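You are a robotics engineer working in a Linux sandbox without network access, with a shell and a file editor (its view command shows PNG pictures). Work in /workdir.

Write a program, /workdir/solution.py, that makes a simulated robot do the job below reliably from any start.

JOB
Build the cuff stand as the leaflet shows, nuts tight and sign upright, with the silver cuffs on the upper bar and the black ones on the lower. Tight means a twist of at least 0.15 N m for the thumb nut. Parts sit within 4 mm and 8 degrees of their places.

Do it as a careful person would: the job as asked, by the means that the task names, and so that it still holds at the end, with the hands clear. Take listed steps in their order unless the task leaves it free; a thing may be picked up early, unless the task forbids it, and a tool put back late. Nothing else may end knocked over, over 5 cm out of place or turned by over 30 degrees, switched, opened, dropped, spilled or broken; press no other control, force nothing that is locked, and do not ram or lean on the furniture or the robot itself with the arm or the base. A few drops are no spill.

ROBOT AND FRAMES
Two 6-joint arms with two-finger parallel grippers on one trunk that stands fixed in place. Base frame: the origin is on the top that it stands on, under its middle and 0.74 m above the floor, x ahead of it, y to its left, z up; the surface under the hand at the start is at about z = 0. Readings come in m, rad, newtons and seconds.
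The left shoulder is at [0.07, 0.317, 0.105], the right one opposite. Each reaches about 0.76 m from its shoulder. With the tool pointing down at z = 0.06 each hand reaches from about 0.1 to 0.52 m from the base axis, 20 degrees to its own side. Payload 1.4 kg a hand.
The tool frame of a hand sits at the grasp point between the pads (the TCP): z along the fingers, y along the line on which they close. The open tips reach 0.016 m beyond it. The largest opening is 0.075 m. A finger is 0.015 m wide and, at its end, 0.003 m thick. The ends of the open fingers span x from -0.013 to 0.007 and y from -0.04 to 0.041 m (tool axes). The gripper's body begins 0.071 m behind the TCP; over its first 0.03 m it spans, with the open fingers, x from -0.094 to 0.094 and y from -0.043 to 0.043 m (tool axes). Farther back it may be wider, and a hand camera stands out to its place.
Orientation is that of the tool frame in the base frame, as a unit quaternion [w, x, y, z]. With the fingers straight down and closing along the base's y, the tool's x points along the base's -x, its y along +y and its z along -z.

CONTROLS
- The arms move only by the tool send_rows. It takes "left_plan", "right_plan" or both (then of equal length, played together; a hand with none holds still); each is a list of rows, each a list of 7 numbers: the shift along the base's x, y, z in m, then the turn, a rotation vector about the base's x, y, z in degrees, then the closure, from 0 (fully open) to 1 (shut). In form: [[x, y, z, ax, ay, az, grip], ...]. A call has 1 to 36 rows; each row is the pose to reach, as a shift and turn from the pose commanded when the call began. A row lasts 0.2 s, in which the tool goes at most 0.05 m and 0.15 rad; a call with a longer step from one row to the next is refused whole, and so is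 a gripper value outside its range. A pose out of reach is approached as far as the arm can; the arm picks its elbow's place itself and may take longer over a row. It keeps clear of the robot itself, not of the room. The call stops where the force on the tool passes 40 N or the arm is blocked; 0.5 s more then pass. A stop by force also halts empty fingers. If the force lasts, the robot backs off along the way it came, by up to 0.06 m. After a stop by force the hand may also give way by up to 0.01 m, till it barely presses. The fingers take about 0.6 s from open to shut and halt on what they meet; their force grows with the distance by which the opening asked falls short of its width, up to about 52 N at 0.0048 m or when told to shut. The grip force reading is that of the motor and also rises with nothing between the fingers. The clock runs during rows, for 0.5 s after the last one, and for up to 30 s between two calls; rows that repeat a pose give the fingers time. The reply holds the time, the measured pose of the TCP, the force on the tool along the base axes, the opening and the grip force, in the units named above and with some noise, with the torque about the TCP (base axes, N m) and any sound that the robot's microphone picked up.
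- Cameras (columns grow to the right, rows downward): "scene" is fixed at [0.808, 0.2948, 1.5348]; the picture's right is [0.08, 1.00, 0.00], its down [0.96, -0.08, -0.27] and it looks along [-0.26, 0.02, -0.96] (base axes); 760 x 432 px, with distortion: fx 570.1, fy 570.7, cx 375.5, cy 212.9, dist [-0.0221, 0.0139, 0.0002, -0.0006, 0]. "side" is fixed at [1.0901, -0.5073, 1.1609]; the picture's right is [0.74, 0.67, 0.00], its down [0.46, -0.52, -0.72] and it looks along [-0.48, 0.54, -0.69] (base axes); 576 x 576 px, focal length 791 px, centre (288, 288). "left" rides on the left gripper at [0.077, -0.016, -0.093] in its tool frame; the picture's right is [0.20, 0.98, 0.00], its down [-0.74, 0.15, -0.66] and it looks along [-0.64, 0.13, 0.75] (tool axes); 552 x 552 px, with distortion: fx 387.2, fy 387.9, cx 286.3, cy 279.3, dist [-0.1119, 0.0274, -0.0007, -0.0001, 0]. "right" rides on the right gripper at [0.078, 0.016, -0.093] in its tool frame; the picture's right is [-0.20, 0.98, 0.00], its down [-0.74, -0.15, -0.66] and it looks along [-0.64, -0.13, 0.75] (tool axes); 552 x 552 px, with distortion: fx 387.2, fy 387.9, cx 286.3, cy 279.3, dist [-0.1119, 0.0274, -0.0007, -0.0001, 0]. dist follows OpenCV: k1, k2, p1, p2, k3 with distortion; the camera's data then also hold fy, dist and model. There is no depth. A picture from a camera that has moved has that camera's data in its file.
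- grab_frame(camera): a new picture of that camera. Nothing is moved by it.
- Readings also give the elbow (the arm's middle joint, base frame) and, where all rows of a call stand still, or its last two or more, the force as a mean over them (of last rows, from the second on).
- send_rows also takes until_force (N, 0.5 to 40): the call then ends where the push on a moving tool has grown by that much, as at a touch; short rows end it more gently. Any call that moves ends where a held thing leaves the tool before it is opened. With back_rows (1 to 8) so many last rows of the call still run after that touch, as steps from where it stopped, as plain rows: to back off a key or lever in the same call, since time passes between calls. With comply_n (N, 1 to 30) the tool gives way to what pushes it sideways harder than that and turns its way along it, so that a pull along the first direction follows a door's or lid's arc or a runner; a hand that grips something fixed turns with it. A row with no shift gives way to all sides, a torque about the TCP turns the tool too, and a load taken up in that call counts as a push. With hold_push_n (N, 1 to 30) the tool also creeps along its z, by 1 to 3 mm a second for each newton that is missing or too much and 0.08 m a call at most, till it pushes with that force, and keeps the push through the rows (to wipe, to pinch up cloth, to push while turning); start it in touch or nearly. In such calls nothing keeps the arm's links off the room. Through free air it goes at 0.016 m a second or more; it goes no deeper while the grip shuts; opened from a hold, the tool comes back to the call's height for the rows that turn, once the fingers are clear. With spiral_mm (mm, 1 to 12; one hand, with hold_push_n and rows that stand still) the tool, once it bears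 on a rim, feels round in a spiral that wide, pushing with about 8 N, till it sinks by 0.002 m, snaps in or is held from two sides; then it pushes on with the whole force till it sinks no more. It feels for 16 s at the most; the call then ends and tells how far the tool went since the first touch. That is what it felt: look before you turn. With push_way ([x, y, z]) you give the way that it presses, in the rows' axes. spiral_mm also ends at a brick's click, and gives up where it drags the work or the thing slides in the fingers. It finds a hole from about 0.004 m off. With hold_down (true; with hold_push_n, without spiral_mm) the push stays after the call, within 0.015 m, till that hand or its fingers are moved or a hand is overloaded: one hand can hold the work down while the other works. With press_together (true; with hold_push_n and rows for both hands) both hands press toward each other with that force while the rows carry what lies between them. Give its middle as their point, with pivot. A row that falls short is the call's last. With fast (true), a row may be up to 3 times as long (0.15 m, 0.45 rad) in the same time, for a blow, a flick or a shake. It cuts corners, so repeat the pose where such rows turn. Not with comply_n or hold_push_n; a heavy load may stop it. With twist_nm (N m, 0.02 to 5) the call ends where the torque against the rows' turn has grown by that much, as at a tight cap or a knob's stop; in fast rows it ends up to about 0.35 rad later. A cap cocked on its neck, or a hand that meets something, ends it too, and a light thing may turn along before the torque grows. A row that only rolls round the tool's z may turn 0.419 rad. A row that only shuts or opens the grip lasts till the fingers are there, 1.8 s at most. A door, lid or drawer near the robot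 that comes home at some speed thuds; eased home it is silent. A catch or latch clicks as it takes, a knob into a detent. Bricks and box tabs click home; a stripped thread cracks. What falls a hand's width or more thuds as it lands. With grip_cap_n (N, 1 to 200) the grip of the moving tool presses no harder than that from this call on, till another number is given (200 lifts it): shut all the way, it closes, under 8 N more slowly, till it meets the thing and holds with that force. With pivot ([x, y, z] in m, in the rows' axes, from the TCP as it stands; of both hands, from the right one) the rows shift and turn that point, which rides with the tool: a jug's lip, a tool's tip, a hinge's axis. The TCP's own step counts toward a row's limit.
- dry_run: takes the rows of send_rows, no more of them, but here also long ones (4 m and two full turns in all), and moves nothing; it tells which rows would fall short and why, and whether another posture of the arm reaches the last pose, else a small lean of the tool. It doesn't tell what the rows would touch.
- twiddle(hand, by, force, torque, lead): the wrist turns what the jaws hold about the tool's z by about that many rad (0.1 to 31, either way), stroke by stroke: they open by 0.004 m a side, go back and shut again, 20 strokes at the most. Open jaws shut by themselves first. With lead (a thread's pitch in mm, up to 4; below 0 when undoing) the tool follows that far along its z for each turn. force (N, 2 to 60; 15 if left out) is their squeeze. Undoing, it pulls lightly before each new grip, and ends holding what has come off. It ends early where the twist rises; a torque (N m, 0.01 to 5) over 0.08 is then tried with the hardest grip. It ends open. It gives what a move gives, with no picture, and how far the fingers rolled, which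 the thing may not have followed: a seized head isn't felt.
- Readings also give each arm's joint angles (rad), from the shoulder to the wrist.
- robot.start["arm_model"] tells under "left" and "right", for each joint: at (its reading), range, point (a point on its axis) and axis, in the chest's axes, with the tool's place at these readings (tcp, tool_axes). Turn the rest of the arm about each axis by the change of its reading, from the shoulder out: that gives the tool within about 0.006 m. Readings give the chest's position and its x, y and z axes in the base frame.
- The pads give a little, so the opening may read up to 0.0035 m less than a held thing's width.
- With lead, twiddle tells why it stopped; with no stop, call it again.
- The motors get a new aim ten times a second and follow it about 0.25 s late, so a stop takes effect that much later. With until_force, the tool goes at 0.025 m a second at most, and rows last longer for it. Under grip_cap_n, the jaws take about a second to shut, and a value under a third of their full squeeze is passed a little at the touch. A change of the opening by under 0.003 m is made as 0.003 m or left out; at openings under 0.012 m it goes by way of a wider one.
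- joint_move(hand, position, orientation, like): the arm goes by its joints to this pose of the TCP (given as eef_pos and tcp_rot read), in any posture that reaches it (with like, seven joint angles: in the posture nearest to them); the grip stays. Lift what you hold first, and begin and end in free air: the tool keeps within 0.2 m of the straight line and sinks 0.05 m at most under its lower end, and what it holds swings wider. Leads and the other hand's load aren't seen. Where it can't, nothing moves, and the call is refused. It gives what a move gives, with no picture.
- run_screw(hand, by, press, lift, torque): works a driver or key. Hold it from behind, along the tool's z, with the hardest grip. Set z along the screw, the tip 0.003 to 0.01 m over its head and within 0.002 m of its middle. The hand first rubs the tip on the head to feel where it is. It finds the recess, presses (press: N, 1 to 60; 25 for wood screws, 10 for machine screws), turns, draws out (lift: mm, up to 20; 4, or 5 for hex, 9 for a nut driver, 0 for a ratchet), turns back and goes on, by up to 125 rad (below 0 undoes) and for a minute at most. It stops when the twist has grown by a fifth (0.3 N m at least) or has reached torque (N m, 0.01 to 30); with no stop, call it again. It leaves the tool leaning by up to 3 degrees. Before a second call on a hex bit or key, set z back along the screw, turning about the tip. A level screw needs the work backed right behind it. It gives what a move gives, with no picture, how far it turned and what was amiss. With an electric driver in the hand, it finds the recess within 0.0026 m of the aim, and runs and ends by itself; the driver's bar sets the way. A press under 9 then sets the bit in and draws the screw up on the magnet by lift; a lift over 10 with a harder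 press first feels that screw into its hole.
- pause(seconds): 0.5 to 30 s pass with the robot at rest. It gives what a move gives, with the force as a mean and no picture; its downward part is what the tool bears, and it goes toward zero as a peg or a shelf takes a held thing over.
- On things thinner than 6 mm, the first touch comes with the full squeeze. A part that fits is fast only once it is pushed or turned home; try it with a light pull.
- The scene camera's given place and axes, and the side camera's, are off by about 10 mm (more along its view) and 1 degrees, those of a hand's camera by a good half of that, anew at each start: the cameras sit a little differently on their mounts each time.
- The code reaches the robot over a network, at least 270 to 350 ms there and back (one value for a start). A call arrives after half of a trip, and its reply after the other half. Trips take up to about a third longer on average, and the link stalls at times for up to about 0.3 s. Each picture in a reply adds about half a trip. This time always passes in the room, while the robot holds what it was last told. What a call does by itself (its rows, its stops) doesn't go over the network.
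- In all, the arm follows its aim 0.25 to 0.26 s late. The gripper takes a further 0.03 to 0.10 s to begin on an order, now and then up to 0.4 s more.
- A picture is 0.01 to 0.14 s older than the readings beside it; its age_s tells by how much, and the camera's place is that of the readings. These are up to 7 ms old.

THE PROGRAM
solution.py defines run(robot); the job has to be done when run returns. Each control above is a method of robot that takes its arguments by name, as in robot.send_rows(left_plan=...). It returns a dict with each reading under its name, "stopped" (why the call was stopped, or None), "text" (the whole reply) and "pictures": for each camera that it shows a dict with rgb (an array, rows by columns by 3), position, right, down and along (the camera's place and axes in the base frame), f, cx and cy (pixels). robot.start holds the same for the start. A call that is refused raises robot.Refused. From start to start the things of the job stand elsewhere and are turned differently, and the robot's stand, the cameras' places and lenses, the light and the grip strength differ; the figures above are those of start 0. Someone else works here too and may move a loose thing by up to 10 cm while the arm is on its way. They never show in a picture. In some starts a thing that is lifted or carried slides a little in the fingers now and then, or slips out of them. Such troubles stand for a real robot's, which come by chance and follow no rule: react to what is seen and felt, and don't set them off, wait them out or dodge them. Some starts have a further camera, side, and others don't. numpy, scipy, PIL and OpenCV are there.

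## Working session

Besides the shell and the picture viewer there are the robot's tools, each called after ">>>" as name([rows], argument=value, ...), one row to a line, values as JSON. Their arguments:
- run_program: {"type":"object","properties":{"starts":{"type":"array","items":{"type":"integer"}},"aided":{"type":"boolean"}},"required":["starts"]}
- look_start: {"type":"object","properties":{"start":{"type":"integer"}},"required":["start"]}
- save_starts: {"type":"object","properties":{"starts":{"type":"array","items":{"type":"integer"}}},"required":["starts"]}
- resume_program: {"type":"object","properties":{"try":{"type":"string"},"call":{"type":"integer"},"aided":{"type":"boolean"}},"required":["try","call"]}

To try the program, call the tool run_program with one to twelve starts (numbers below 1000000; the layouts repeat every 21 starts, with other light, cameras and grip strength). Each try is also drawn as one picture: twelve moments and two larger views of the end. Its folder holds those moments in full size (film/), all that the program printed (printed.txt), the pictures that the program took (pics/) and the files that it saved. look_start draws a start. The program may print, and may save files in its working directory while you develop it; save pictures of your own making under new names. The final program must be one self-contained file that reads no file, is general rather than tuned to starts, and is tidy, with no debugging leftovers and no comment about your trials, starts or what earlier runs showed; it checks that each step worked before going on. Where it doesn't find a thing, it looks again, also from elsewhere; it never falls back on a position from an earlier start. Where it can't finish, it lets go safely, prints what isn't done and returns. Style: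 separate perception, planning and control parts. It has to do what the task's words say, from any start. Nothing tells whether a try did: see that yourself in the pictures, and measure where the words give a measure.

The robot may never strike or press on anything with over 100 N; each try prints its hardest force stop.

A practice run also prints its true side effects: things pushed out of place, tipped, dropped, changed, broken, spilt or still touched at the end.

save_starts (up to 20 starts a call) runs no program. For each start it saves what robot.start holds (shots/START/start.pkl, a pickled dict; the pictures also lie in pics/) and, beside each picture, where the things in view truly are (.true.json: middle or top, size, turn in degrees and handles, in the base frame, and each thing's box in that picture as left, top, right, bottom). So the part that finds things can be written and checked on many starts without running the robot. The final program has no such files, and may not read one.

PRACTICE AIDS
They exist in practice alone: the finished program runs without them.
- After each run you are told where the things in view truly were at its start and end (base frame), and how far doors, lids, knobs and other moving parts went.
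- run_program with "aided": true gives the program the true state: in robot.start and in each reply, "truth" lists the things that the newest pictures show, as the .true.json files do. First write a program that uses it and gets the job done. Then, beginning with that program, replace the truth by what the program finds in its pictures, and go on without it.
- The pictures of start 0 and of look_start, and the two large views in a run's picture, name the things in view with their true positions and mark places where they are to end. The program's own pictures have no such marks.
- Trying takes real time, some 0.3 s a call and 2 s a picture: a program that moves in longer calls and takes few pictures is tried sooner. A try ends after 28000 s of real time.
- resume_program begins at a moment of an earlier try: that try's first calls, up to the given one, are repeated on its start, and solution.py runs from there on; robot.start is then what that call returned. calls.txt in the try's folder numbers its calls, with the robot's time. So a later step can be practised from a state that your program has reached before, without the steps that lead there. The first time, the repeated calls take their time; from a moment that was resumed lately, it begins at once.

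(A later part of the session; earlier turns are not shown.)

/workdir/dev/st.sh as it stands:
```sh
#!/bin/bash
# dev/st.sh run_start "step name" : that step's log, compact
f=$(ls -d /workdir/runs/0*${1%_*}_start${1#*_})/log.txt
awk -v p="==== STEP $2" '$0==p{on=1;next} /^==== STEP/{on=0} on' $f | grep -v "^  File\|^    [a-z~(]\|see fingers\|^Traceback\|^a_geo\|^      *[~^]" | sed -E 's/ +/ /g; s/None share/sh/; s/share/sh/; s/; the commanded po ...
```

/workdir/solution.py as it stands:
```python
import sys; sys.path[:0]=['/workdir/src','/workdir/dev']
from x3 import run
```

```bash
cd /workdir && cat dev/build.py; cat src/_head.txt
```

```text
"""concatenates src/ into solution.py (or the file named), dropping lines tagged # dev"""
import re,sys
ORDER='a_geometry b_arm d_parts c_vision e_belief e2_eyes e3_finding f_planning g_control h_skills i_job'.split()
parts=[open('/workdir/src/_head.txt').read().strip('\n')]
for m in ORDER:
    L=[l for l in open('/workdir/src/%s.py'%m).read().split('\n') if not l.rstrip().endswith('# dev')]
    parts.append('\n'.join(L).strip('\n'))
s=parts[0]+'\n'+'\n\n\n'.join(parts[1:])+'\n'
s=re.sub(r'\n{4,}','\n\n\n',s)
out=sys.argv[1] if len(sys.argv)>1 else '/workdir/solution.py'
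open(out,'w').write(s); compile(s,out,'exec'); print(out,len(s.split('\n')),'lines; longest',max(map(len,s.split('\n'))))
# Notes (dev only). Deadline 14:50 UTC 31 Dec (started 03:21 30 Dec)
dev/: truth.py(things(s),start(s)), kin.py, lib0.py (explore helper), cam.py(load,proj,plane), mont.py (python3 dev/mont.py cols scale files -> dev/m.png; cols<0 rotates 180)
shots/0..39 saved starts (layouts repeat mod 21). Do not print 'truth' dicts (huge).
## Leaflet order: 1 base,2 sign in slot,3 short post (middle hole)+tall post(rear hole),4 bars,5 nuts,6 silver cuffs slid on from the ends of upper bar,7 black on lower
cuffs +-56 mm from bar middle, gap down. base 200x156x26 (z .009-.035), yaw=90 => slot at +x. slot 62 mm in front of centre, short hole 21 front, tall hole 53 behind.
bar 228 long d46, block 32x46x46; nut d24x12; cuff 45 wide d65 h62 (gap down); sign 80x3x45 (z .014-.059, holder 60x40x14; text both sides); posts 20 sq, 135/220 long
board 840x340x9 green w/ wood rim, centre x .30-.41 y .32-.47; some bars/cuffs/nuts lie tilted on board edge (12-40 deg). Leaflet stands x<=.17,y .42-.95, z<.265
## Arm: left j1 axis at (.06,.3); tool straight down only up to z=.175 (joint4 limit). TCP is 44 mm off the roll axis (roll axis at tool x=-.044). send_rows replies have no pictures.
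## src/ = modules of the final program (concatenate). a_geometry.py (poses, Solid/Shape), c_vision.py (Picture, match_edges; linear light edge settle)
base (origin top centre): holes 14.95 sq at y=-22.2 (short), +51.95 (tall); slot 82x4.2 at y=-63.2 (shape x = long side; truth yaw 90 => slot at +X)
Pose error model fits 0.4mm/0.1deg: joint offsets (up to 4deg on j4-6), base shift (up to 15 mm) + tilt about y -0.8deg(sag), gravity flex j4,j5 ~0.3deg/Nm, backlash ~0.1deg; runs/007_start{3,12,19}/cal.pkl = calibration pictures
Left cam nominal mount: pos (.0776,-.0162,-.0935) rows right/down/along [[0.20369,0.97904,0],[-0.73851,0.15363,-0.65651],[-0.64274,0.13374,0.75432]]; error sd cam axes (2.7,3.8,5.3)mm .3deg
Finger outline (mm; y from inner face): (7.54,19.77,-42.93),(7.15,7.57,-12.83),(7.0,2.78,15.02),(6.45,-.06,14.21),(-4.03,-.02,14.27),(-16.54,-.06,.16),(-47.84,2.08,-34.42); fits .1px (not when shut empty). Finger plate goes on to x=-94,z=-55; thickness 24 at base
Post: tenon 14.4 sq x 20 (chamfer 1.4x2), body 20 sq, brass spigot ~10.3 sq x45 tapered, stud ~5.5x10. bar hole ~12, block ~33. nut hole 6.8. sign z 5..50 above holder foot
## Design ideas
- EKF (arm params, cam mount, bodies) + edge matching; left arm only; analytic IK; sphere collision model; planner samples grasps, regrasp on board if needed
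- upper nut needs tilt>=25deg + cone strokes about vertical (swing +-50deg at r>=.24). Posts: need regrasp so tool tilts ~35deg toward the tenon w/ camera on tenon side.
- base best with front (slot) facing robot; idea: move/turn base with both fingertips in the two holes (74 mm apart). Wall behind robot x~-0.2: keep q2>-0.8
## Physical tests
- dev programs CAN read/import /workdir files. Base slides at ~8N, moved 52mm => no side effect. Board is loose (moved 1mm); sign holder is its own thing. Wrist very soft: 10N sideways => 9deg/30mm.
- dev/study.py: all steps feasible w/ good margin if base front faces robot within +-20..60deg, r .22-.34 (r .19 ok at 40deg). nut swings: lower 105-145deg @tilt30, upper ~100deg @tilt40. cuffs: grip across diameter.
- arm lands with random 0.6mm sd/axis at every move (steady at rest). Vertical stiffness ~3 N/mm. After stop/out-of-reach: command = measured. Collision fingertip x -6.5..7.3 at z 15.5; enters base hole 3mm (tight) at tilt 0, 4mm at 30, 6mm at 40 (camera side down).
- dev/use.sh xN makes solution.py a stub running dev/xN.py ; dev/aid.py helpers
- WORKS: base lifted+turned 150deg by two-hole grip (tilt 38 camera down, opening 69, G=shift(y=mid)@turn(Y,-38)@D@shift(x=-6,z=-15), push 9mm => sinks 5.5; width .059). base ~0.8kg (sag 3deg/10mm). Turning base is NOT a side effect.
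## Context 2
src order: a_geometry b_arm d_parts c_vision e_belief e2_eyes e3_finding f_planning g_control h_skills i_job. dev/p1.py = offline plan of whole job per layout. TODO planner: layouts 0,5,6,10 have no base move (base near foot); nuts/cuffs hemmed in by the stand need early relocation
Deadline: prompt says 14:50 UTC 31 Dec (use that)
"""Builds the cuff stand with the left arm, in the leaflet's order.

Perception finds the parts in the scene picture, sharpens their poses with the hand camera, and learns the arm's errors
on the way. Planning picks grasps, places and routes. Control sends the rows and checks what each move has done.
"""
```

```bash
cd /workdir && cat src/h_skills.py
```

```text
from g_control import *  # dev


# ----------------------------------------------------------------------------------------------
# Control: the skills, each of which looks before it acts and checks afterwards
# ----------------------------------------------------------------------------------------------

# Places (mm) to try around the aim: along the hand camera's view, where it is least sure, and across.
PROBES = np.array([(0, 0), (-2, 0), (2, 0), (0, 1.5), (0, -1.5), (-4, 0), (4, 0), (0, 0), (-2, 1.5), (2, -1.5), (2, 1.5),
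                   (-2, -1.5)])
NUT_OPENING = 0.035
STIFF, TIGHT = 0.12, 0.3  # N m beyond the wrist's own friction
POST_PLAY = 6.5 * DEG     # how far a post can turn in its hole, from stop to stop


class Worker:
    def __init__(self, robot):
        arm = Arm(robot.start['arm_model']['left'], np.array(robot.start['chest position']))
        self.belief = Belief(arm, arm.backward(read_pose(robot.start)), read_pose(robot.start, 'right'))
        self.eyes, self.scout = Eyes(robot, self.belief), Scout(robot, self.belief)
        self.planner, self.hand = Planner(self.belief), Hand(robot, self.belief)
        self.held = self.grasp = self.first_opening = None
        self.way_out, self.out_opening = [], None

    # Getting about

    def held_balls(self):
        return self.held.balls if self.held else None

    def tool_for(self, T, seat=None):
        """The tool's pose that puts the held part at T, in the world or on a seat."""
        return (T if seat is None else self.belief.where(seat) @ T) @ inverse(self.held.T)

    def travel(self, posture, opening=None):
        if np.isnan(posture).any():
            raise Trouble('a pose is out of reach')
        route = self.planner.route(self.hand.posture, posture, max(self.belief.opening, opening or 0), self.held_balls())
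        self.way_out = []
        self.hand.trim *= 0
        self.hand.follow(route, self.held.kind.pace if self.held else 0.95, opening)

    def come_near(self, T, opening=None):
        """Travels to where work among the things begins, and makes sure that none has been moved to there."""
        self.travel(self.hand.posture_for(T), opening)
        self.scout.notice_moves()
        for body in self.belief.stock:
            if body.state == SIGHTED and apart(body.T, T)[0] < 0.2:
                raise Trouble(f'the {body.name} seems to have been moved')

    def has_lost_part(self):
        self.hand.grip(0, self.hand.squeeze)
        return self.belief.opening < 0.3 * self.grasp.width

    def back_out(self):
        """After trouble: forgets a part that has been lost, and goes back the way the hand came."""
        hand, way = self.hand, self.way_out
        if self.held and self.has_lost_part():
            self.scout.give_up_on(self.held)
            self.held.fallen = True
            self.held, self.belief.load = None, 0.0
        if way:
            nearest = np.argmin([np.dot(apart(hand.T, T), (1, 0.1)) for T in way])
            self.way_out = []
            hand.line(*way[nearest:], opening=None if self.held else self.out_opening)
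        if self.held is self.belief.base:
            self.release_base(self.belief.where(self.held))

    # Looking

    def look(self, *bodies):
        """Takes a picture, learns the arm's errors from it, and tells for each body whether it shows."""
        belief, eyes = self.belief, self.eyes
        eyes.snap()
        if not self.held and belief.opening > 0.03:
            eyes.see_fingers()
        if belief.base.state == SURE and belief.base not in bodies and eyes.share_in_view(belief.base) > 0.15:
            eyes.see(belief.base)
        return [eyes.see(body) for body in bodies]

    def look_toward(self, point, distance, body=None, **view):
        self.travel(self.planner.viewpoint(point, self.hand.posture, distance, body, self.held_balls(), **view))
        self.look()

    def look_at(self, body, distance=0.2, **view):
        self.look_toward(carry(self.belief.where(body), body.kind.shape.corners.mean(0)), distance, body, **view)

    def bars_on(self, post):
        return [body for body in self.belief.things() if body.kind is BAR and body.parent is post]

    def look_at_seat(self, seat, degrees):
        """Looks at a seat, or at its post and bar, which may have shifted in their play by about so much."""
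        belief = self.belief
        post = seat.parent if seat.kind is BAR else seat
        parts = [post, *self.bars_on(post)]
        if isinstance(post.kind, Post):
            for body in parts:
                belief.loosen(body, spread(0.05, degrees if body is post else (0, 0, degrees)))
        return any(self.look(*parts[::-1]))

    def doubt(self, body):
        """A thing may not be as it was believed to be, so it has to be looked at anew."""
        body = body.parent if body.parent is self.belief.holder else body
        self.belief.loosen(body, level_spread(self.belief.where(body), (12, 12, 0), (0, 0, 5)))
        body.state, body.fallen = SIGHTED, True

    def distrust(self, body, complaint):
        self.doubt(body)
        raise Trouble(complaint)

    # Taking and letting go

    def grab(self, body, grasp):
        """Closes the fingers on a part."""
        belief, hand = self.belief, self.hand
        if self.held:
            raise Trouble(f'the {self.held.name} is still in the hand')
        before = belief.where(body)
        self.come_near(before @ grasp.T @ shift(z=-BACK_OFF), grasp.opening)
        self.look()
        if not self.eyes.see_lying(body) and self.eyes.share_in_view(body) > 0.2:
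            self.distrust(body, f'the {body.name} is not where it was')
        if apart(before, belief.where(body))[1] > 35 * DEG or not self.planner.can_take(body, grasp):
            raise Trouble(f'the {body.name} lies otherwise than it seemed')
        self.way_out, self.out_opening = [hand.wanted], grasp.opening
        hand.settle(belief.where(body) @ grasp.T @ shift(z=-0.02), 1.5 * MM, 1)
        hand.line(belief.where(body) @ grasp.T)
        hand.grip(0, body.kind.squeeze)
        if not -min(0.005, grasp.width / 2) < belief.opening - grasp.width < 0.002:
            self.distrust(body, f'the fingers did not close on the {body.name}')
        belief.attach(body, belief.hand)
        self.held, self.grasp, self.first_opening, belief.load = body, grasp, belief.opening, body.kind.weight
        belief.loosen(body, self.in_fingers((0.5, 3, 0.5), (3, 0.5, 3)))
        self.square(1)

    def take(self, body, grasp):
        """Grips a part, lifts it a little, and sees how it sits in the fingers."""
        self.grab(body, grasp)
        self.way_out = [shift(z=LIFT) @ self.hand.wanted]
        self.hand.line(*self.way_out)
        self.look()
        self.check_hold()

    def square(self, degrees):
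        """Takes in that closing has brought the held part square between the pads, to within so much."""
        frame = self.belief.between(self.belief.hand, self.held) @ self.grasp.T
        self.belief.observe(frame, pose(), np.linalg.inv(spread((500, 0.4, 500), (degrees, 500, degrees))))

    def in_fingers(self, shifts_mm, turns_deg):
        """A spread of the held part that is given in the tool's axes."""
        A = adjoint(inverse(self.held.T))
        return A @ spread(shifts_mm, turns_deg) @ A.T

    def check_hold(self):
        """Finds in the last picture how the held part sits, allowing for a slide."""
        self.belief.loosen(self.held, self.in_fingers(*self.held.kind.creep))
        if not any(self.eyes.see(self.held, self.in_fingers((4 * k, 0.3, 4 * k), (k, 6 * k, k))) for k in (1, 3)):
            raise Trouble(f'the {self.held.name} does not show in the fingers')
        if self.held.kind.flat:
            self.square(0.35)

    def check_grip(self):
        """A part that has slid off the faces it was taken by is no longer fit to be put in place."""
        if self.first_opening - self.belief.opening > 0.0025:
            raise Trouble(f'the {self.held.name} has slid too far in the fingers')

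    def let_go(self, T, covariance, seat=None):
        """Opens the fingers a little, leaving the part at T, and backs them away."""
        belief, hand, body = self.belief, self.hand, self.held
        self.held, belief.load = None, 0.0
        belief.place(body, T, covariance, seat)
        self.way_out, self.out_opening = [hand.wanted @ shift(z=-0.035)], min(self.grasp.width + LET_GO, FULL_OPENING)
        hand.grip(self.out_opening)
        hand.line(*self.way_out)

    def set_down(self, way):
        hand, body = self.hand, self.held
        self.come_near(self.tool_for(way[0]))
        self.look()
        self.check_hold()
        self.way_out = [hand.wanted]
        hand.settle(self.tool_for(shift(z=0.005) @ way[-1]), 1.5 * MM, 1)
        hand.line(self.tool_for(shift(z=-0.001) @ way[-1]))
        self.let_go(way[-1], level_spread(way[-1], (2.5, 2.5, 0.3), (0.3, 0.3, 3)))
        self.look()
        if not self.eyes.see_lying(body):
            self.doubt(body)

    def put_back(self):
        """Frees the hand: the sign goes back into its holder, another part to a free place."""
        belief = self.belief
        if self.held is belief.sign:
            self.insert(belief.holder, self.way_on(belief.holder, INTO_HOLDER))
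            self.let_go(INTO_HOLDER[-1], SIGN.play, belief.holder)
        elif self.held:
            self.set_down(self.planner.lay_down(self.held, self.grasp))

    # Moving the base

    def dip_into_base(self, grasp, aside=0.0):
        """Lowers the fingertips into the base's holes, so far aside from the aim; tells how deep they are."""
        hand, base = self.hand, self.belief.base
        aim = grasp.T @ shift(x=aside)
        for height in (0.004, -0.008):
            if not self.look(base)[0]:
                self.distrust(base, 'the base is not where it was')
            self.way_out, self.out_opening = [shift(z=0.03) @ base.T @ aim], grasp.opening
            (hand.settle if height > 0 else hand.line)(shift(z=height) @ base.T @ aim)
        print('sunk', (base.T @ aim - hand.T)[2, 3])  # dev
        return (base.T @ aim - hand.T)[2, 3]

    def drag_base(self, plan):
        hand, base = self.hand, self.belief.base
        self.come_near(shift(z=0.03) @ base.T @ plan.grasp.T, 0.0)
        if self.dip_into_base(plan.grasp) < 0.003:
            raise Trouble('the fingertips did not get into the hole of the base')
        start, pull, moved = hand.T, (plan.way[-1] - plan.way[0])[:3, 3], 0
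        for lead in (0.02 * unit(pull) + 0.002 * Z, 0):
            hand.line(pose(pull - moved + lead) @ hand.wanted)
            moved = (hand.T - start)[:3, 3] * [1, 1, 0]
        print('dragged', moved, pull)  # dev
        hand.line(pose(moved) @ start)
        self.release_base(pose(moved) @ base.T)

    def carry_base(self, plan):
        belief, hand, base, grasp = self.belief, self.hand, self.belief.base, plan.grasp
        self.come_near(shift(z=0.03) @ base.T @ grasp.T, grasp.opening)
        for aside in (0, 0, 1.5 * MM, -1.5 * MM):
            self.dip_into_base(grasp, aside)
            hand.grip(0, BASE.squeeze)
            if abs(belief.opening - grasp.width) < 0.003:
                break
            hand.line(*self.way_out, opening=grasp.opening)
        else:
            raise Trouble('the fingertips did not get into the holes of the base')
        belief.attach(base, belief.hand)
        self.held, self.grasp, belief.load = base, grasp, BASE.weight
        tools = [self.tool_for(T) for T in plan.way]
        self.way_out = tools[-2::-1]
        hand.line(tools[1])
        hand.line(*tools[2:-1], pace=0.5)
        hand.line(shift(z=0.001) @ tools[-1])
        self.release_base(plan.way[-1])

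    def release_base(self, T):
        """Takes the fingertips out of the base, which stands at about T, and finds it anew."""
        belief, hand, base = self.belief, self.hand, self.belief.base
        if self.held:
            self.held, belief.load = None, 0.0
            hand.line(shift(z=-0.001) @ hand.wanted, opening=HOLE_OPENING)
        level = shift(*T[:2, 3], BOARD_TOP) @ turn(Z, heading(T[:3, 0])) @ BASE.rest
        belief.place(base, level, spread((4, 4, 0.3), (0.2, 0.2, 3)))
        self.way_out = []
        hand.line(shift(z=0.04) @ hand.wanted)
        if not self.look(base)[0]:
            self.distrust(base, 'the base is not where it was put')

    # Fitting parts; ways are in the seat's axes

    def way_on(self, seat, way):
        """That twin of a way which suits the held part as it sits in the fingers."""
        at = self.belief.where(seat)
        return inverse(at) @ self.planner.way_for(self.held, [at @ way @ twin for twin in self.held.kind.twins])

    def shortfall(self, seat, place):
        """How far the held part is from a place on the seat."""
        return (inverse(self.belief.where(seat)) @ self.belief.where(self.held) - place)[:3, 3]

    def sight_in(self, seat, degrees=0.2):
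        """Looks at the held part and its seat together."""
        seen = self.look_at_seat(seat, degrees)
        self.check_hold()
        return seen

    def approach(self, seat, way):
        """Brings the held part to the start of its way. A bar halts beside it first, as it hides its post from there."""
        belief, eyes, footing = self.belief, self.eyes, seat if seat.parent is None else self.belief.base
        for confirmed in (False, True):
            start = self.tool_for(way[0], seat)
            self.come_near(self.planner.beside(start, self.held, seat) if self.held.kind is BAR else start)
            if self.sight_in(seat, 1) or confirmed:
                break
            if eyes.share_in_view(seat) < 0.15 and (eyes.share_in_view(footing) < 0.15 or eyes.see(footing)):
                break
            self.look_at(seat, 0.26)
            if not (self.look_at_seat(seat, 3) or eyes.see(footing)):
                self.distrust(footing, f'the {seat.name} is not where it was')
        self.check_grip()
        self.planner.way_for(self.held, [belief.where(seat) @ way])
        self.out_opening = None
        if self.held.kind is BAR:
            self.hand.line(self.tool_for(way[0], seat))

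    def line_up(self, seat, place, within, tries=3):
        """Brings the held part to a place in free air; tells whether it is seen to be there."""
        for _ in range(tries):
            self.hand.settle(self.tool_for(place, seat), 0.6 * within, 2)
            self.sight_in(seat)
            print('off', self.shortfall(seat, place) * 1000, motion_between(self.belief.where(seat) @ place, self.belief.where(self.held))[3:] / DEG)  # dev
            if np.linalg.norm(self.shortfall(seat, place)) < within:
                return True
        return False

    def insert(self, seat, way):
        """Lowers the held part into or over its seat, trying places around the aim till it enters."""
        hand, (above, near, _, home) = self.hand, way[:4]
        travel = near[2, 3] - home[2, 3] - 0.003
        probe = min(0.005, travel + 0.0005)
        self.approach(seat, way)
        across = unit((inverse(self.belief.where(seat)) @ hand.T)[:3, 1] * [1, 1, 0])
        for ahead, aside in 0.7 * PROBES[:, ::-1] if self.held.kind is SIGN else PROBES:
            off = pose((ahead * np.cross(Z, across) + aside * across) * MM)
            self.way_out = [self.tool_for(off @ above, seat)]
            self.line_up(seat, off @ near, 1.5 * MM)
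            inside = shift(z=-0.003 - probe) @ off @ near
            hand.line(self.tool_for(inside, seat), pace=0.1)
            print('entered', ahead, aside, self.shortfall(seat, inside) * 1000)  # dev
            if self.shortfall(seat, inside)[2] < probe / 2 and self.push_home(seat, off @ home) < max(travel / 2, 0.002):
                return
            hand.line(self.tool_for(shift(z=0.002) @ off @ near, seat))
        raise Trouble(f'the {self.held.name} does not go in')

    def push_home(self, seat, home):
        """Lowers a part that has entered by small steps, stopping where it sticks; tells how high it has stayed."""
        height = self.shortfall(seat, home)[2]
        for _ in range(2):
            for aim in np.linspace(height, -0.003, int(max(height, 0) / 0.009) + 2)[1:]:
                self.hand.line(self.tool_for(shift(z=aim) @ home, seat), pace=0.2)
                if self.shortfall(seat, home)[2] > aim + 0.004:
                    break
            self.sight_in(seat, 0.5)
            height = self.shortfall(seat, home)[2]
            print('home', self.shortfall(seat, home) * 1000)  # dev
            if height < 0.002:
                break
        self.hand.line(self.tool_for(shift(z=height - 0.001) @ home, seat))
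        return height

    def slide_on(self, bar, way):
        """Slides the held cuff over the end of a bar to its place."""
        self.approach(bar, way)
        self.way_out = [self.tool_for(place, bar) for place in way[3::-1]]
        for place in way[1:3]:
            if not self.line_up(bar, place, 0.0025):
                raise Trouble(f'the {self.held.name} does not slide on')
        self.hang(bar, way)

    def hang(self, bar, way):
        """Centres the cuff round the bar, as it would roll from anywhere else, and lowers it till it all but hangs."""
        self.line_up(bar, way[-2], 1.2 * MM, 4)
        self.hand.settle(self.tool_for(shift(z=0.0015) @ way[-1], bar), 0.6 * MM, 2)

    def start_thread(self, post, way):
        self.hand.line(*(self.tool_for(place, post) for place in way[4:]), pace=0.6, push=2)

    def screw_down(self, nut, post):
        """Turns a nut down its stud, stroke by stroke, till it sits on the bar and bears the twist."""
        belief, hand = self.belief, self.hand
        (stroke, door), twists, stiff = self.planner.nut_stroke(nut), [], False
        descent = shift(z=-PITCH * MM * (len(stroke) - 1) * STROKE_STEP / (2 * np.pi))
        home = (post.kind.body + BAR_WIDTH + NUT_HEIGHT / 2) * MM

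        def tools(first, last):
            return pose(belief.where(nut)[:3, 3]) @ stroke[np.linspace(first, last, abs(last - first) // 3 + 2, dtype=int)]

        def find_nut(degrees):
            belief.loosen(nut, spread((0.15, 0.15, 0.5), 0.1))
            self.look_at_seat(post, degrees)
            if not self.eyes.see(nut, spread((3, 3, 2), 2)):
                raise Trouble(f'the {nut.name} does not show on its stud')

        self.travel(hand.posture_for(tools(door, door)[0] @ shift(z=-0.03)), NUT_OPENING)
        find_nut(1)
        self.way_out, self.out_opening = [*tools(0, door), hand.wanted], NUT_OPENING
        hand.line(tools(door, door)[0])
        hand.line(*tools(door, 0), pace=0.95)
        for count in range(round(1.5 * THREAD * MM / -descent[2, 3])):
            if stiff or count % 4 == 0:
                find_nut(1)
                print('STROKE', count, nut.T[:3, 3] * 1000, home, np.round(twists, 2))  # dev
                hand.line(tools(0, 0)[0])
            down = nut.T[2, 3] < home + 0.002
            if down and (stiff or not twists) and self.bears_twist(belief.where(nut)[:3, 3], twists):
                self.straighten(post, belief.where(nut)[:3, 3])
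                break
            hand.squeeze = NUT.squeeze
            hand.line(*tools(0, len(stroke) - 1), pace=0.95, opening=0, push=1)
            twists.append(hand.reply['left_torque'][2])
            stiff = twists[-1] > np.median(twists) + STIFF or nut.T[2, 3] < home - 0.001
            nut.T = nut.T if stiff else descent @ nut.T
            hand.line(*tools(len(stroke) - 1, 0), pace=0.95, opening=NUT_OPENING)
        else:
            raise Trouble(f'the {nut.name} does not get tight')
        hand.line(*tools(0, door), pace=0.95, opening=NUT_OPENING)
        hand.line(hand.wanted @ shift(z=-0.03))

    def bears_twist(self, centre, free_twists):
        """With the hardest grip, twists the nut on by small steps; tells whether it has stood firm."""
        hand, friction = self.hand, np.median(free_twists) if len(free_twists) > 3 else 0.1
        hand.grip(0)
        for _ in range(12):
            hand.line(swung(hand.wanted, centre, -2 * DEG))
            if hand.reply['left_torque'][2] > friction + TIGHT:
                return True
        hand.grip(NUT_OPENING)
        return False

    def straighten(self, post, centre):
        """Tightening has turned the post to its stop. With the fingers on the nut, turns it till its bar lies straight."""
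        belief, hand, start = self.belief, self.hand, self.hand.wanted
        angle = unwound = rotation_vector(hand.T[:3, :3] @ start[:3, :3].T)[2]
        for _ in range(4):
            hand.line(swung(start, centre, angle))
            self.look_at_seat(post, 3)
            skew = wrap(heading(belief.between(belief.base, self.bars_on(post)[0]).T[:3, 0]), np.pi)
            print('skew', round(angle / DEG, 1), round(skew / DEG, 1), hand.reply['left_torque'])  # dev
            angle, before = np.clip(angle - skew, -POST_PLAY, unwound + POST_PLAY), angle
            if abs(angle - before) < 1 * DEG:
                break
```

```bash
cd /workdir && bash dev/st.sh 49_162 "second black cuff" | head -80; cat dev/drv.py | head -120
```

```text
direct inf
detour 3.3298933893370304
 > 21 rows t 1468.8 [-1. 0.6 0.8] [0.1 -0.3 0.4 -0.1 0.2 0.2] F [2.2, -2.4, 1.9] T [0.03, 0.06, 0.08] w 0.0742 0.1
 PIC 621
 see (stance [0. 0. 0.]) sh 0.92 n 193 off [0. -0.3 0.3 -0.1 0.6 1.] 
 see (stance [26. 0. 0.]) sh 0.78 n 236 off [0.1 -0.2 0.5 -1.8 0.8 0.6] 
 see (stance [51. 0. 0.]) sh 0.77 n 193 off [0.3 -0. 0.4 -4.5 0.9 0.2] 
 see (stance [77. 0. 0.]) sh 0.73 n 231 off [0.3 0.2 0.4 -0.8 0.9 -0.4] 
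 see (stance [103. 0. 0.]) sh 0.73 n 168 off [-0.2 0.5 0.1 1.9 0.7 -0.9] 
 see (stance [129. 0. 0.]) sh 0.76 n 197 off [-0.4 0.6 -0.3 -0.4 0.3 -1.1] 
 see (stance [154. 0. 0.]) sh 0.73 n 169 off [-0. 0.3 -0.2 0.6 -0.1 -1.1] 
 see (stance [180. 0. 0.]) sh 0.74 n 219 off [0.1 0.3 -0.1 -1.8 -0.5 -1.] 
 see (stance [-154. -0. -0.]) sh 0.72 n 195 off [0.2 0.2 -0. -0.4 -0.5 -0.7] 
 see (stance [-129. 0. 0.]) sh 0.76 n 197 off [0.1 0. -0.4 -2.2 -1.2 -0.2] 
 see (stance [-103. 0. 0.]) sh 0.75 n 167 off [-0.3 -0.4 -0.5 2.6 -1.2 0.3] 
 see (stance [-77. 0. 0.]) sh 0.74 n 224 off [-0.1 -0.4 -0.3 -2.3 -0.9 0.7] 
 see (stance [-51. 0. 0.]) sh 0.75 n 203 off [-0.2 -0.5 -0. 4.8 -0.5 1.1] 
 see (stance [-26. 0. 0.]) sh 0.76 n 234 off [0. -0.5 0.1 -2. 0.1 1.] 
 see black cuff True sh 0.91 n 194 off [0.1 -0.3 0.2 -0. 0. 0.8] sd [1.7 1.5 0.7 0.3 0.3 1.5]
 > 4 rows t 1477.6 [-1.3 0. 0.6] [0.2 -0.4 0.5 -0.2 0.4 -0.1] F [0.0, -0.8, 2.8] T [0.06, 0.05, 0.04] w 0.0742 0.0
 > 4 rows t 1479.3 [-1.6 0.2 0.9] [0.1 -0. -0.2 0.7 0.3 0.5] F [-5.2, 2.7, 0.5] T [0.05, 0.04, 0.0] w 0.0742 0.1
 > 2 rows t 1480.9 [-1.4 0.2 1.1] [0.1 -0.1 -0.1 0.5 0.3 0.2] F [2.8, -2.7, 2.2] T [0.06, 0.09, 0.02] w 0.0642 23.6
 > 5 rows t 1482.8 [-1.1 -0.6 -2.3] [0.2 0. 0.4 -0.2 0.3 0.2] F [0.7, 0.1, -3.0] T [0.02, -0.05, 0.01] w 0.0642 24.0
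 PIC 626
 see black cuff True sh 0.77 n 179 off [-0.6 -0.1 -0.1 -0.2 -0. 0.5] sd [1.5 0.5 1.2 1.4 1.2 1.4]
 > 36 rows t 1492.6 [-1.6 0.3 0.7] [0.3 -0.3 0.1 0.2 0.5 0.7] F [1.4, -2.3, 2.0] T [0.07, 0.07, 0.08] w 0.0642 23.7
 > 9 rows t 1495.3 [-1.8 -0.1 -0.1] [0.5 -0.4 0.2 -0.1 0.7 0.8] F [2.1, -0.8, 1.9] T [0.08, 0.07, 0.03] w 0.0642 23.8
 PIC 630
 see black cuff True sh 0.82 n 195 off [-0.1 -0.1 0.1 -0.5 -0.1 0.1] sd [1.2 0.6 1.1 1.5 1.4 1.4]
 > 4 rows t 1499.1 [-1.3 0.3 0.4] [0.3 -0.2 -0.1 0.4 0.5 0.4] F [-0.2, 0.6, 2.7] T [0.07, 0.08, 0.02] w 0.0642 23.6
 > 3 rows t 1500.5 [-0.5 -0.4 1.2] [0.3 -0.1 -0.2 0.4 0.3 0.4] F [3.6, 0.3, 3.6] T [0.02, 0.08, 0.02] w 0.0642 23.5
 > 2 rows t 1501.8 [-1.2 -0.7 -0.5] [0.4 -0.1 0.2 -0.1 0.3 0.5] F [-2.7, 0.1, -0.3] T [0.02, -0.02, -0.01] w 0.0742 0.0
 > 5 rows t 1503.6 [-0.6 -0.3 -2.] [0.6 -0.2 0.5 -0.8 0.8 0.8] F [-0.6, -0.9, -3.0] T [0.08, -0.04, 0.04] w 0.0742 0.0
 PIC 635
 see (stance [0. 0. 0.]) sh 0.91 n 199 off [0.4 0.2 0.2 -0.2 0.8 -0.] 
 see (stance [26. 0. 0.]) sh 0.75 n 219 off [0.1 0.1 0.3 -0.5 0.4 -0.4] 
 see (stance [51. 0. 0.]) sh 0.74 n 199 off [0.5 0.2 0.1 -4.3 0.1 -0.7] 
 see (stance [77. 0. 0.]) sh 0.71 n 225 off [0.3 0.3 0.1 -0. -0.2 -0.7] 
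 see (stance [103. 0. 0.]) sh 0.70 n 188 off [0.3 0.2 -0.1 0.2 -0.6 -0.7] 
 see (stance [129. 0. 0.]) sh 0.74 n 198 off [0.1 0.3 -0.2 -0.2 -0.8 -0.4] 
 see (stance [154. 0. 0.]) sh 0.73 n 170 off [0.4 -0. -0.1 0.4 -1. -0.2] 
 see (stance [180. 0. 0.]) sh 0.77 n 208 off [0.1 0. -0.3 0.9 -0.8 0.2] 
 see (stance [-154. -0. -0.]) sh 0.76 n 228 off [0.2 -0.3 -0.1 -0.3 -0.9 0.1] 
 see (stance [-129. 0. 0.]) sh 0.71 n 170 off [0.7 -0.3 0.3 -1.5 -1.4 0.1] 
 see (stance [-103. 0. 0.]) sh 0.71 n 176 off [0.5 -0.2 0.3 1.5 -1. 0.6] 
 see (stance [-77. 0. 0.]) sh 0.71 n 195 off [0.2 -0.2 0.2 1. -0.4 0.8] 
 see (stance [-51. 0. 0.]) sh 0.76 n 225 off [0. -0.3 0.2 5.7 0.1 0.5] 
 see (stance [-26. 0. 0.]) sh 0.74 n 225 off [0.1 -0.2 0.3 -0.9 0.5 0.1] 
 see black cuff True sh 0.91 n 225 off [0.3 0.2 0.3 0. 0.1 0.3] sd [2.7 2.8 0.6 0.4 0.3 3.]
direct 2.4323185185576914
 > 20 rows t 1514.8 [-1.2 -1.3 0.5] [0.3 -0.2 -0. 0.1 -0.2 0.3] F [-2.0, 1.3, 0.7] T [-0.08, 0.02, 0.04] w 0.0742 0.1
 PIC 638
 see black cuff True sh 0.91 n 129 off [1.8 0.7 -0.1 -0. -0. -0.] sd [1.5 1.1 0.5 0.3 0.3 1.2]
 > 4 rows t 1518.5 [-1.9 -0.8 -1.] [0.3 0. 0.2 0. -0.2 0.3] F [-1.0, -0.5, 2.2] T [-0.02, 0.04, 0.06] w 0.0742 0.1
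 > 2 rows t 1519.7 [-1.3 -0.4 -0.5] [0.2 -0.1 0.2 0. -0.2 0.1] F [-1.2, 0.9, 0.2] T [-0.04, 0.04, 0.02] w 0.0742 0.1
 > 4 rows t 1521.4 [-0.4 -0.9 0.6] [0.1 -0.1 -0.1 0.1 -0.1 0.1] F [-0.8, -0.7, 2.9] T [-0.02, 0.08, 0.04] w 0.0742 0.0
 > 2 rows t 1523.2 [-0.1 0. 0.3] [0.1 -0.2 0.1 -0.1 0.1 0.1] F [3.3, -5.5, 2.5] T [-0.04, 0.12, 0.05] w 0.0643 23.4
 > 5 rows t 1525.1 [0.6 -0.2 -0.6] [-0. 0.4 -0.2 0.1 0.1 0.1] F [0.4, -0.3, -3.0] T [-0.04, -0.02, -0.05] w 0.0643 24.3
 PIC 644
 see black cuff True sh 0.72 n 119 off [0.6 -0.3 0.8 0.2 0. 0.1] sd [1.4 0.7 1. 1.4 1.2 1.4]
 > 36 rows t 1538.7 [-1.6 0.1 1.5] [-0.1 -0.3 -0.1 0.4 0.2 -0.1] F [1.4, -1.4, 2.3] T [0.05, 0.07, 0.09] w 0.0643 24.4
 > 3 rows t 1540.1 [-1.8 -0.2 1.1] [0. -0.4 0.1 0.5 0.2 -0.5] F [0.4, 0.4, 0.9] T [-0.01, 0.07, -0.03] w 0.0643 23.4
 PIC 648
 see bar True sh 0.62 n 36 off [-5. -0.3 -0.6 0.1 -3.1 -1.4] sd [1.6 1.6 0.6 1. 1. 1.4]
 see short post False sh 0.00 n 0 off [0. 0. 0. 0. 0. 0.] sd [0.7 0.7 0.6 0.8 0.3 1.8]
 see black cuff True sh 0.66 n 115 off [0.5 -0.4 0.7 0.3 -0.5 -0.2] sd [1.1 0.7 1. 1.4 1.4 1.4]
 > 4 rows t 1544.2 [-2.2 -0.1 0.6] [0.2 -0. -0. 0.6 0.6 0.1] F [-1.1, -0.4, -0.3] T [0.04, 0.06, -0.02] w 0.0643 23.6
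 > 2 rows t 1545.5 [-0.3 0.5 -0.4] [-0.1 -0.1 0.2 -0.3 0.1 -0.] F [2.0, -0.8, 1.9] T [0.04, 0.1, 0.0] w 0.0643 23.9
 PIC 651
 see bar True sh 0.56 n 37 off [-0.2 -0.4 -0.1 0.2 -0.1 -0.2] sd [0.6 1.1 0.6 0.7 0.3 0.6]
 see short post False sh 0.99 n 14 off [-0. -0.1 -0.1 -0. 0. 0.1] sd [0.7 0.7 0.5 0.7 0.3 1.7]
 see black cuff True sh 0.73 n 114 off [0.1 -0.3 0.4 0. -0.6 -0.5] sd [1.1 0.7 1.1 1.5 1.5 1.5]
off [-0.22 0.05 -0.08] [0.12 -0.23 -0.01]
 > 5 rows t 1549.0 [-3.8 1. 0.9] [0. -0.3 0.3 0.6 0.8 -0.1] F [-4.5, 0.3, -0.4] T [0.01, 0.04, -0.05] w 0.0643 24.7
 > 2 rows t 1550.3 [-1.3 1.1 0.7] [-0. -0. 0.1 0.2 0.6 -0.1] F [-3.5, -0.4, 1.0] T [0.0, 0.07, -0.01] w 0.0643 24.2
 > 2 rows t 1551.5 [-0.7 0.5 0.8] [0.1 0. -0. 0.2 0.5 0.2] F [-4.1, 1.0, 1.5] T [0.0, 0.09, -0.04] w 0.0643 24.5
 PIC 655
 see base True sh 0.87 n 116 off [1. -0.4 0.4 0. -0. -0.2] sd [0.7 0.7 0.5 0.1 0.1 0.1]
 see bar False sh 0.53 n 31 off [0.2 -0. 1.1 0.1 0.2 0.2] sd [0.5 0.9 0.3 0.6 0.3 0.5]
 see short post True sh 0.98 n 38 off [0.2 -0.6 0.1 0.3 0. -1.4] sd [0.3 0.3 0.4 0.6 0.3 1.8]
"""dev only: runs the job with checkpoints, overlays and a judge"""
import os; os.environ['OMP_NUM_THREADS']=os.environ['OPENBLAS_NUM_THREADS']='1'
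from aid import *
from i_job import *
import glob,traceback,i_job,io
cv2.setNumThreads(1)
class Counter:
    def __init__(s,robot,n=0): s.r=robot; s.n=n; s.start=robot.start; s.Refused=robot.Refused; s.truth=[]; s.time=robot.start.get('time',0)
    def __getattr__(s,name):
        def f(**k):
            s.n+=1; out=getattr(s.r,name)(**k); s.last=name; s.time=out.get('time',s.time)
            if out.get('truth'): s.truth=out['truth']
            return out
        return f
NAMES={v:k for k,v in KINDS.items()}
class Pk(pickle.Pickler):
    def persistent_id(s,o):
        if isinstance(o,Counter): return 'robot'
        if isinstance(o,Kind): return NAMES[o]
        if isinstance(o,(Picture,Shape)): return 'none'
class Un(pickle.Unpickler):
    def persistent_load(s,k): return s.robot if k=='robot' else KINDS.get(k)
def save(job,robot,tag,done):
    job.hand.play([job.hand.target]); h=job.hand; pools,job.planner.pools=job.planner.pools,{}
    h.reply={k:v for k,v in h.reply.items() if k not in('pictures','truth')}
    f=io.BytesIO(); Pk(f).dump(job); job.planner.pools=pools
    pickle.dump(dict(tag=tag,n=robot.n,time=h.reply['time'],pos=h.reply['left_eef_pos'],done=done,job=f.getvalue()),open('cp_%04d.pkl'%robot.n,'wb'))
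    print('== CHECKPOINT',tag,'call',robot.n,'t',h.reply['time'],'cpu %.0f'%time.process_time(),flush=True)
def unpack(st,robot=None):
    u=Un(io.BytesIO(st['job'])); u.robot=robot; return u.load()
def load(raw):
    t=raw.start['time']
    for f in sorted(glob.glob('/workdir/runs/*_start%d/cp_*.pkl'%start_no()))[::-1]:
        st=pickle.load(open(f,'rb'))
        if abs(st['time']-t)<3 and np.abs(np.subtract(st['pos'],raw.start['left_eef_pos'])).max()<.004: break
    else: raise SystemExit('no checkpoint for t=%s'%t)
    print('resumed',f,st['tag']); robot=Counter(raw,st['n']); return robot,unpack(st,robot),st['done']
def start_no(): return int(os.getcwd().split('start')[-1].split('_')[0])
def overlays(job,robot):
    b=job.belief; snap=Eyes.snap; see=Eyes.see; cur={}
    def snap2(s):
        snap(s); cur.update(n=robot.n,items={}); print('    PIC',robot.n)
    def see2(s,body,*a,**k):
        r=see(s,body,*a,**k); cur['items'][body]=r
        rec=[(x.name,NAMES[x.kind],b.between(b.camera,x).T,cur['items'].get(x)) for x in b.things()]
        pickle.dump(dict(things=rec,opening=b.opening,camera=b.camera.T,world=b.where(b.camera),truth=robot.truth),open('v_%03d.pkl'%cur['n'],'wb')); return r
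    Eyes.snap=snap2; Eyes.see=see2
def survey_errors(job):
    from p1 import layout
    L=layout(start_no()%21); b=job.belief; out=[]
    for x in b.things():
        c=[T for k,T in L if KINDS[k] is x.kind]
        if not c: continue
        W=b.where(x); T=min(c,key=lambda T:apart(T,W)[0]); a=min(apart(T@t,W)[1] for t in x.kind.twins)/DEG
        out.append('%s %s %.0f'%(NAMES[x.kind],np.round((W-T)[:3,3]*1000).astype(int),a))
    print('SURVEY',' | '.join(out))
def judge(things):
    """errors of the parts against the base, from a truth list: (verdict, text)"""
    by=lambda n:[t for t in things if t['name']==n]
    if not by('stand base'): return False,'no base in view'
    B=by('stand base')[0]; T=pose(B['centre'])@turn(Z,B['yaw']*DEG)@shift(z=.013); loc=lambda t:carry(inverse(T),t['centre'])*1000
    if by('cream sign') and loc(by('cream sign')[0])[1]>0: T=T@turn(Z,np.pi)
    yaw=lambda t:wrap(t['yaw']-B['yaw'],180)
    lo,hi=SHORT_BODY+23,TALL_BODY+23
    want=[('sign','cream sign',(0,SLOT_Y,13)),('lbar','velvet bar',(0,SHORT_Y,lo)),('ubar','velvet bar',(0,TALL_Y,hi)),('lnut','thumb nut',(0,SHORT_Y,lo+29.1)),('unut','thumb nut',(0,TALL_Y,hi+29.1))]
    want+=[(k,n,(s*56,y,z-5)) for k,n,y,z in(('S','silver cuff',TALL_Y,hi),('B','black polish cuff',SHORT_Y,lo)) for s in(1,-1)]
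    ok,txt=True,[]
    for k,n,p in want:
        if not by(n): txt.append(k+'?'); continue
        t=min(by(n),key=lambda t:np.linalg.norm(loc(t)-p)); d=loc(t)-p; e=np.linalg.norm(d); y=0 if 'nut' in k else yaw(t); ti=min(t['tilt']%180,180-t['tilt']%180) if k not in 'SB' else t['tilt']
        if e>30 and len(by(n))<2 and k!='sign': txt.append(k+'?'); continue
        bad=e>4 or abs(y)>8 or ti>8; ok&=not bad
        txt.append('%s%s(%.1f %.1f %.1f|%.0f %.0f)'%('!' if bad else '',k,*d,y,ti))
    return ok,' '.join(txt)
def main(raw,last=None):
    out=sys.stdout; sys.stdout=open('log.txt','w',buffering=1)
    if raw.start.get('time',0)>1: robot,job,done=load(raw)
    else: robot=Counter(raw); job=Job(robot); done=[]
    overlays(job,robot); res='DONE'
    try:
        for name,f in job.steps():
            if name in done: continue
            print('==== STEP',name,flush=True)
            if not job.attempt(name,f): res='FAILED at '+name; break
            if name=='finding the parts': survey_errors(job)
            done.append(name); save(job,robot,name,done)
            if name==last: break
        if not last: job.attempt('withdrawing',job.withdraw)
    except Exception: traceback.print_exc(file=sys.stdout); res='CRASH '+traceback.format_exc()[-200:]
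    robot.grab_frame(camera='scene'); pickle.dump(robot.truth,open('end.pkl','wb')); v=judge(robot.truth) if robot.truth and not last else ('','')
    n=sum(l.startswith('a_geometry.Trouble') for l in open('log.txt'))
    print('END',res,*v); print(res,'troubles',n,v[0],file=out)
```

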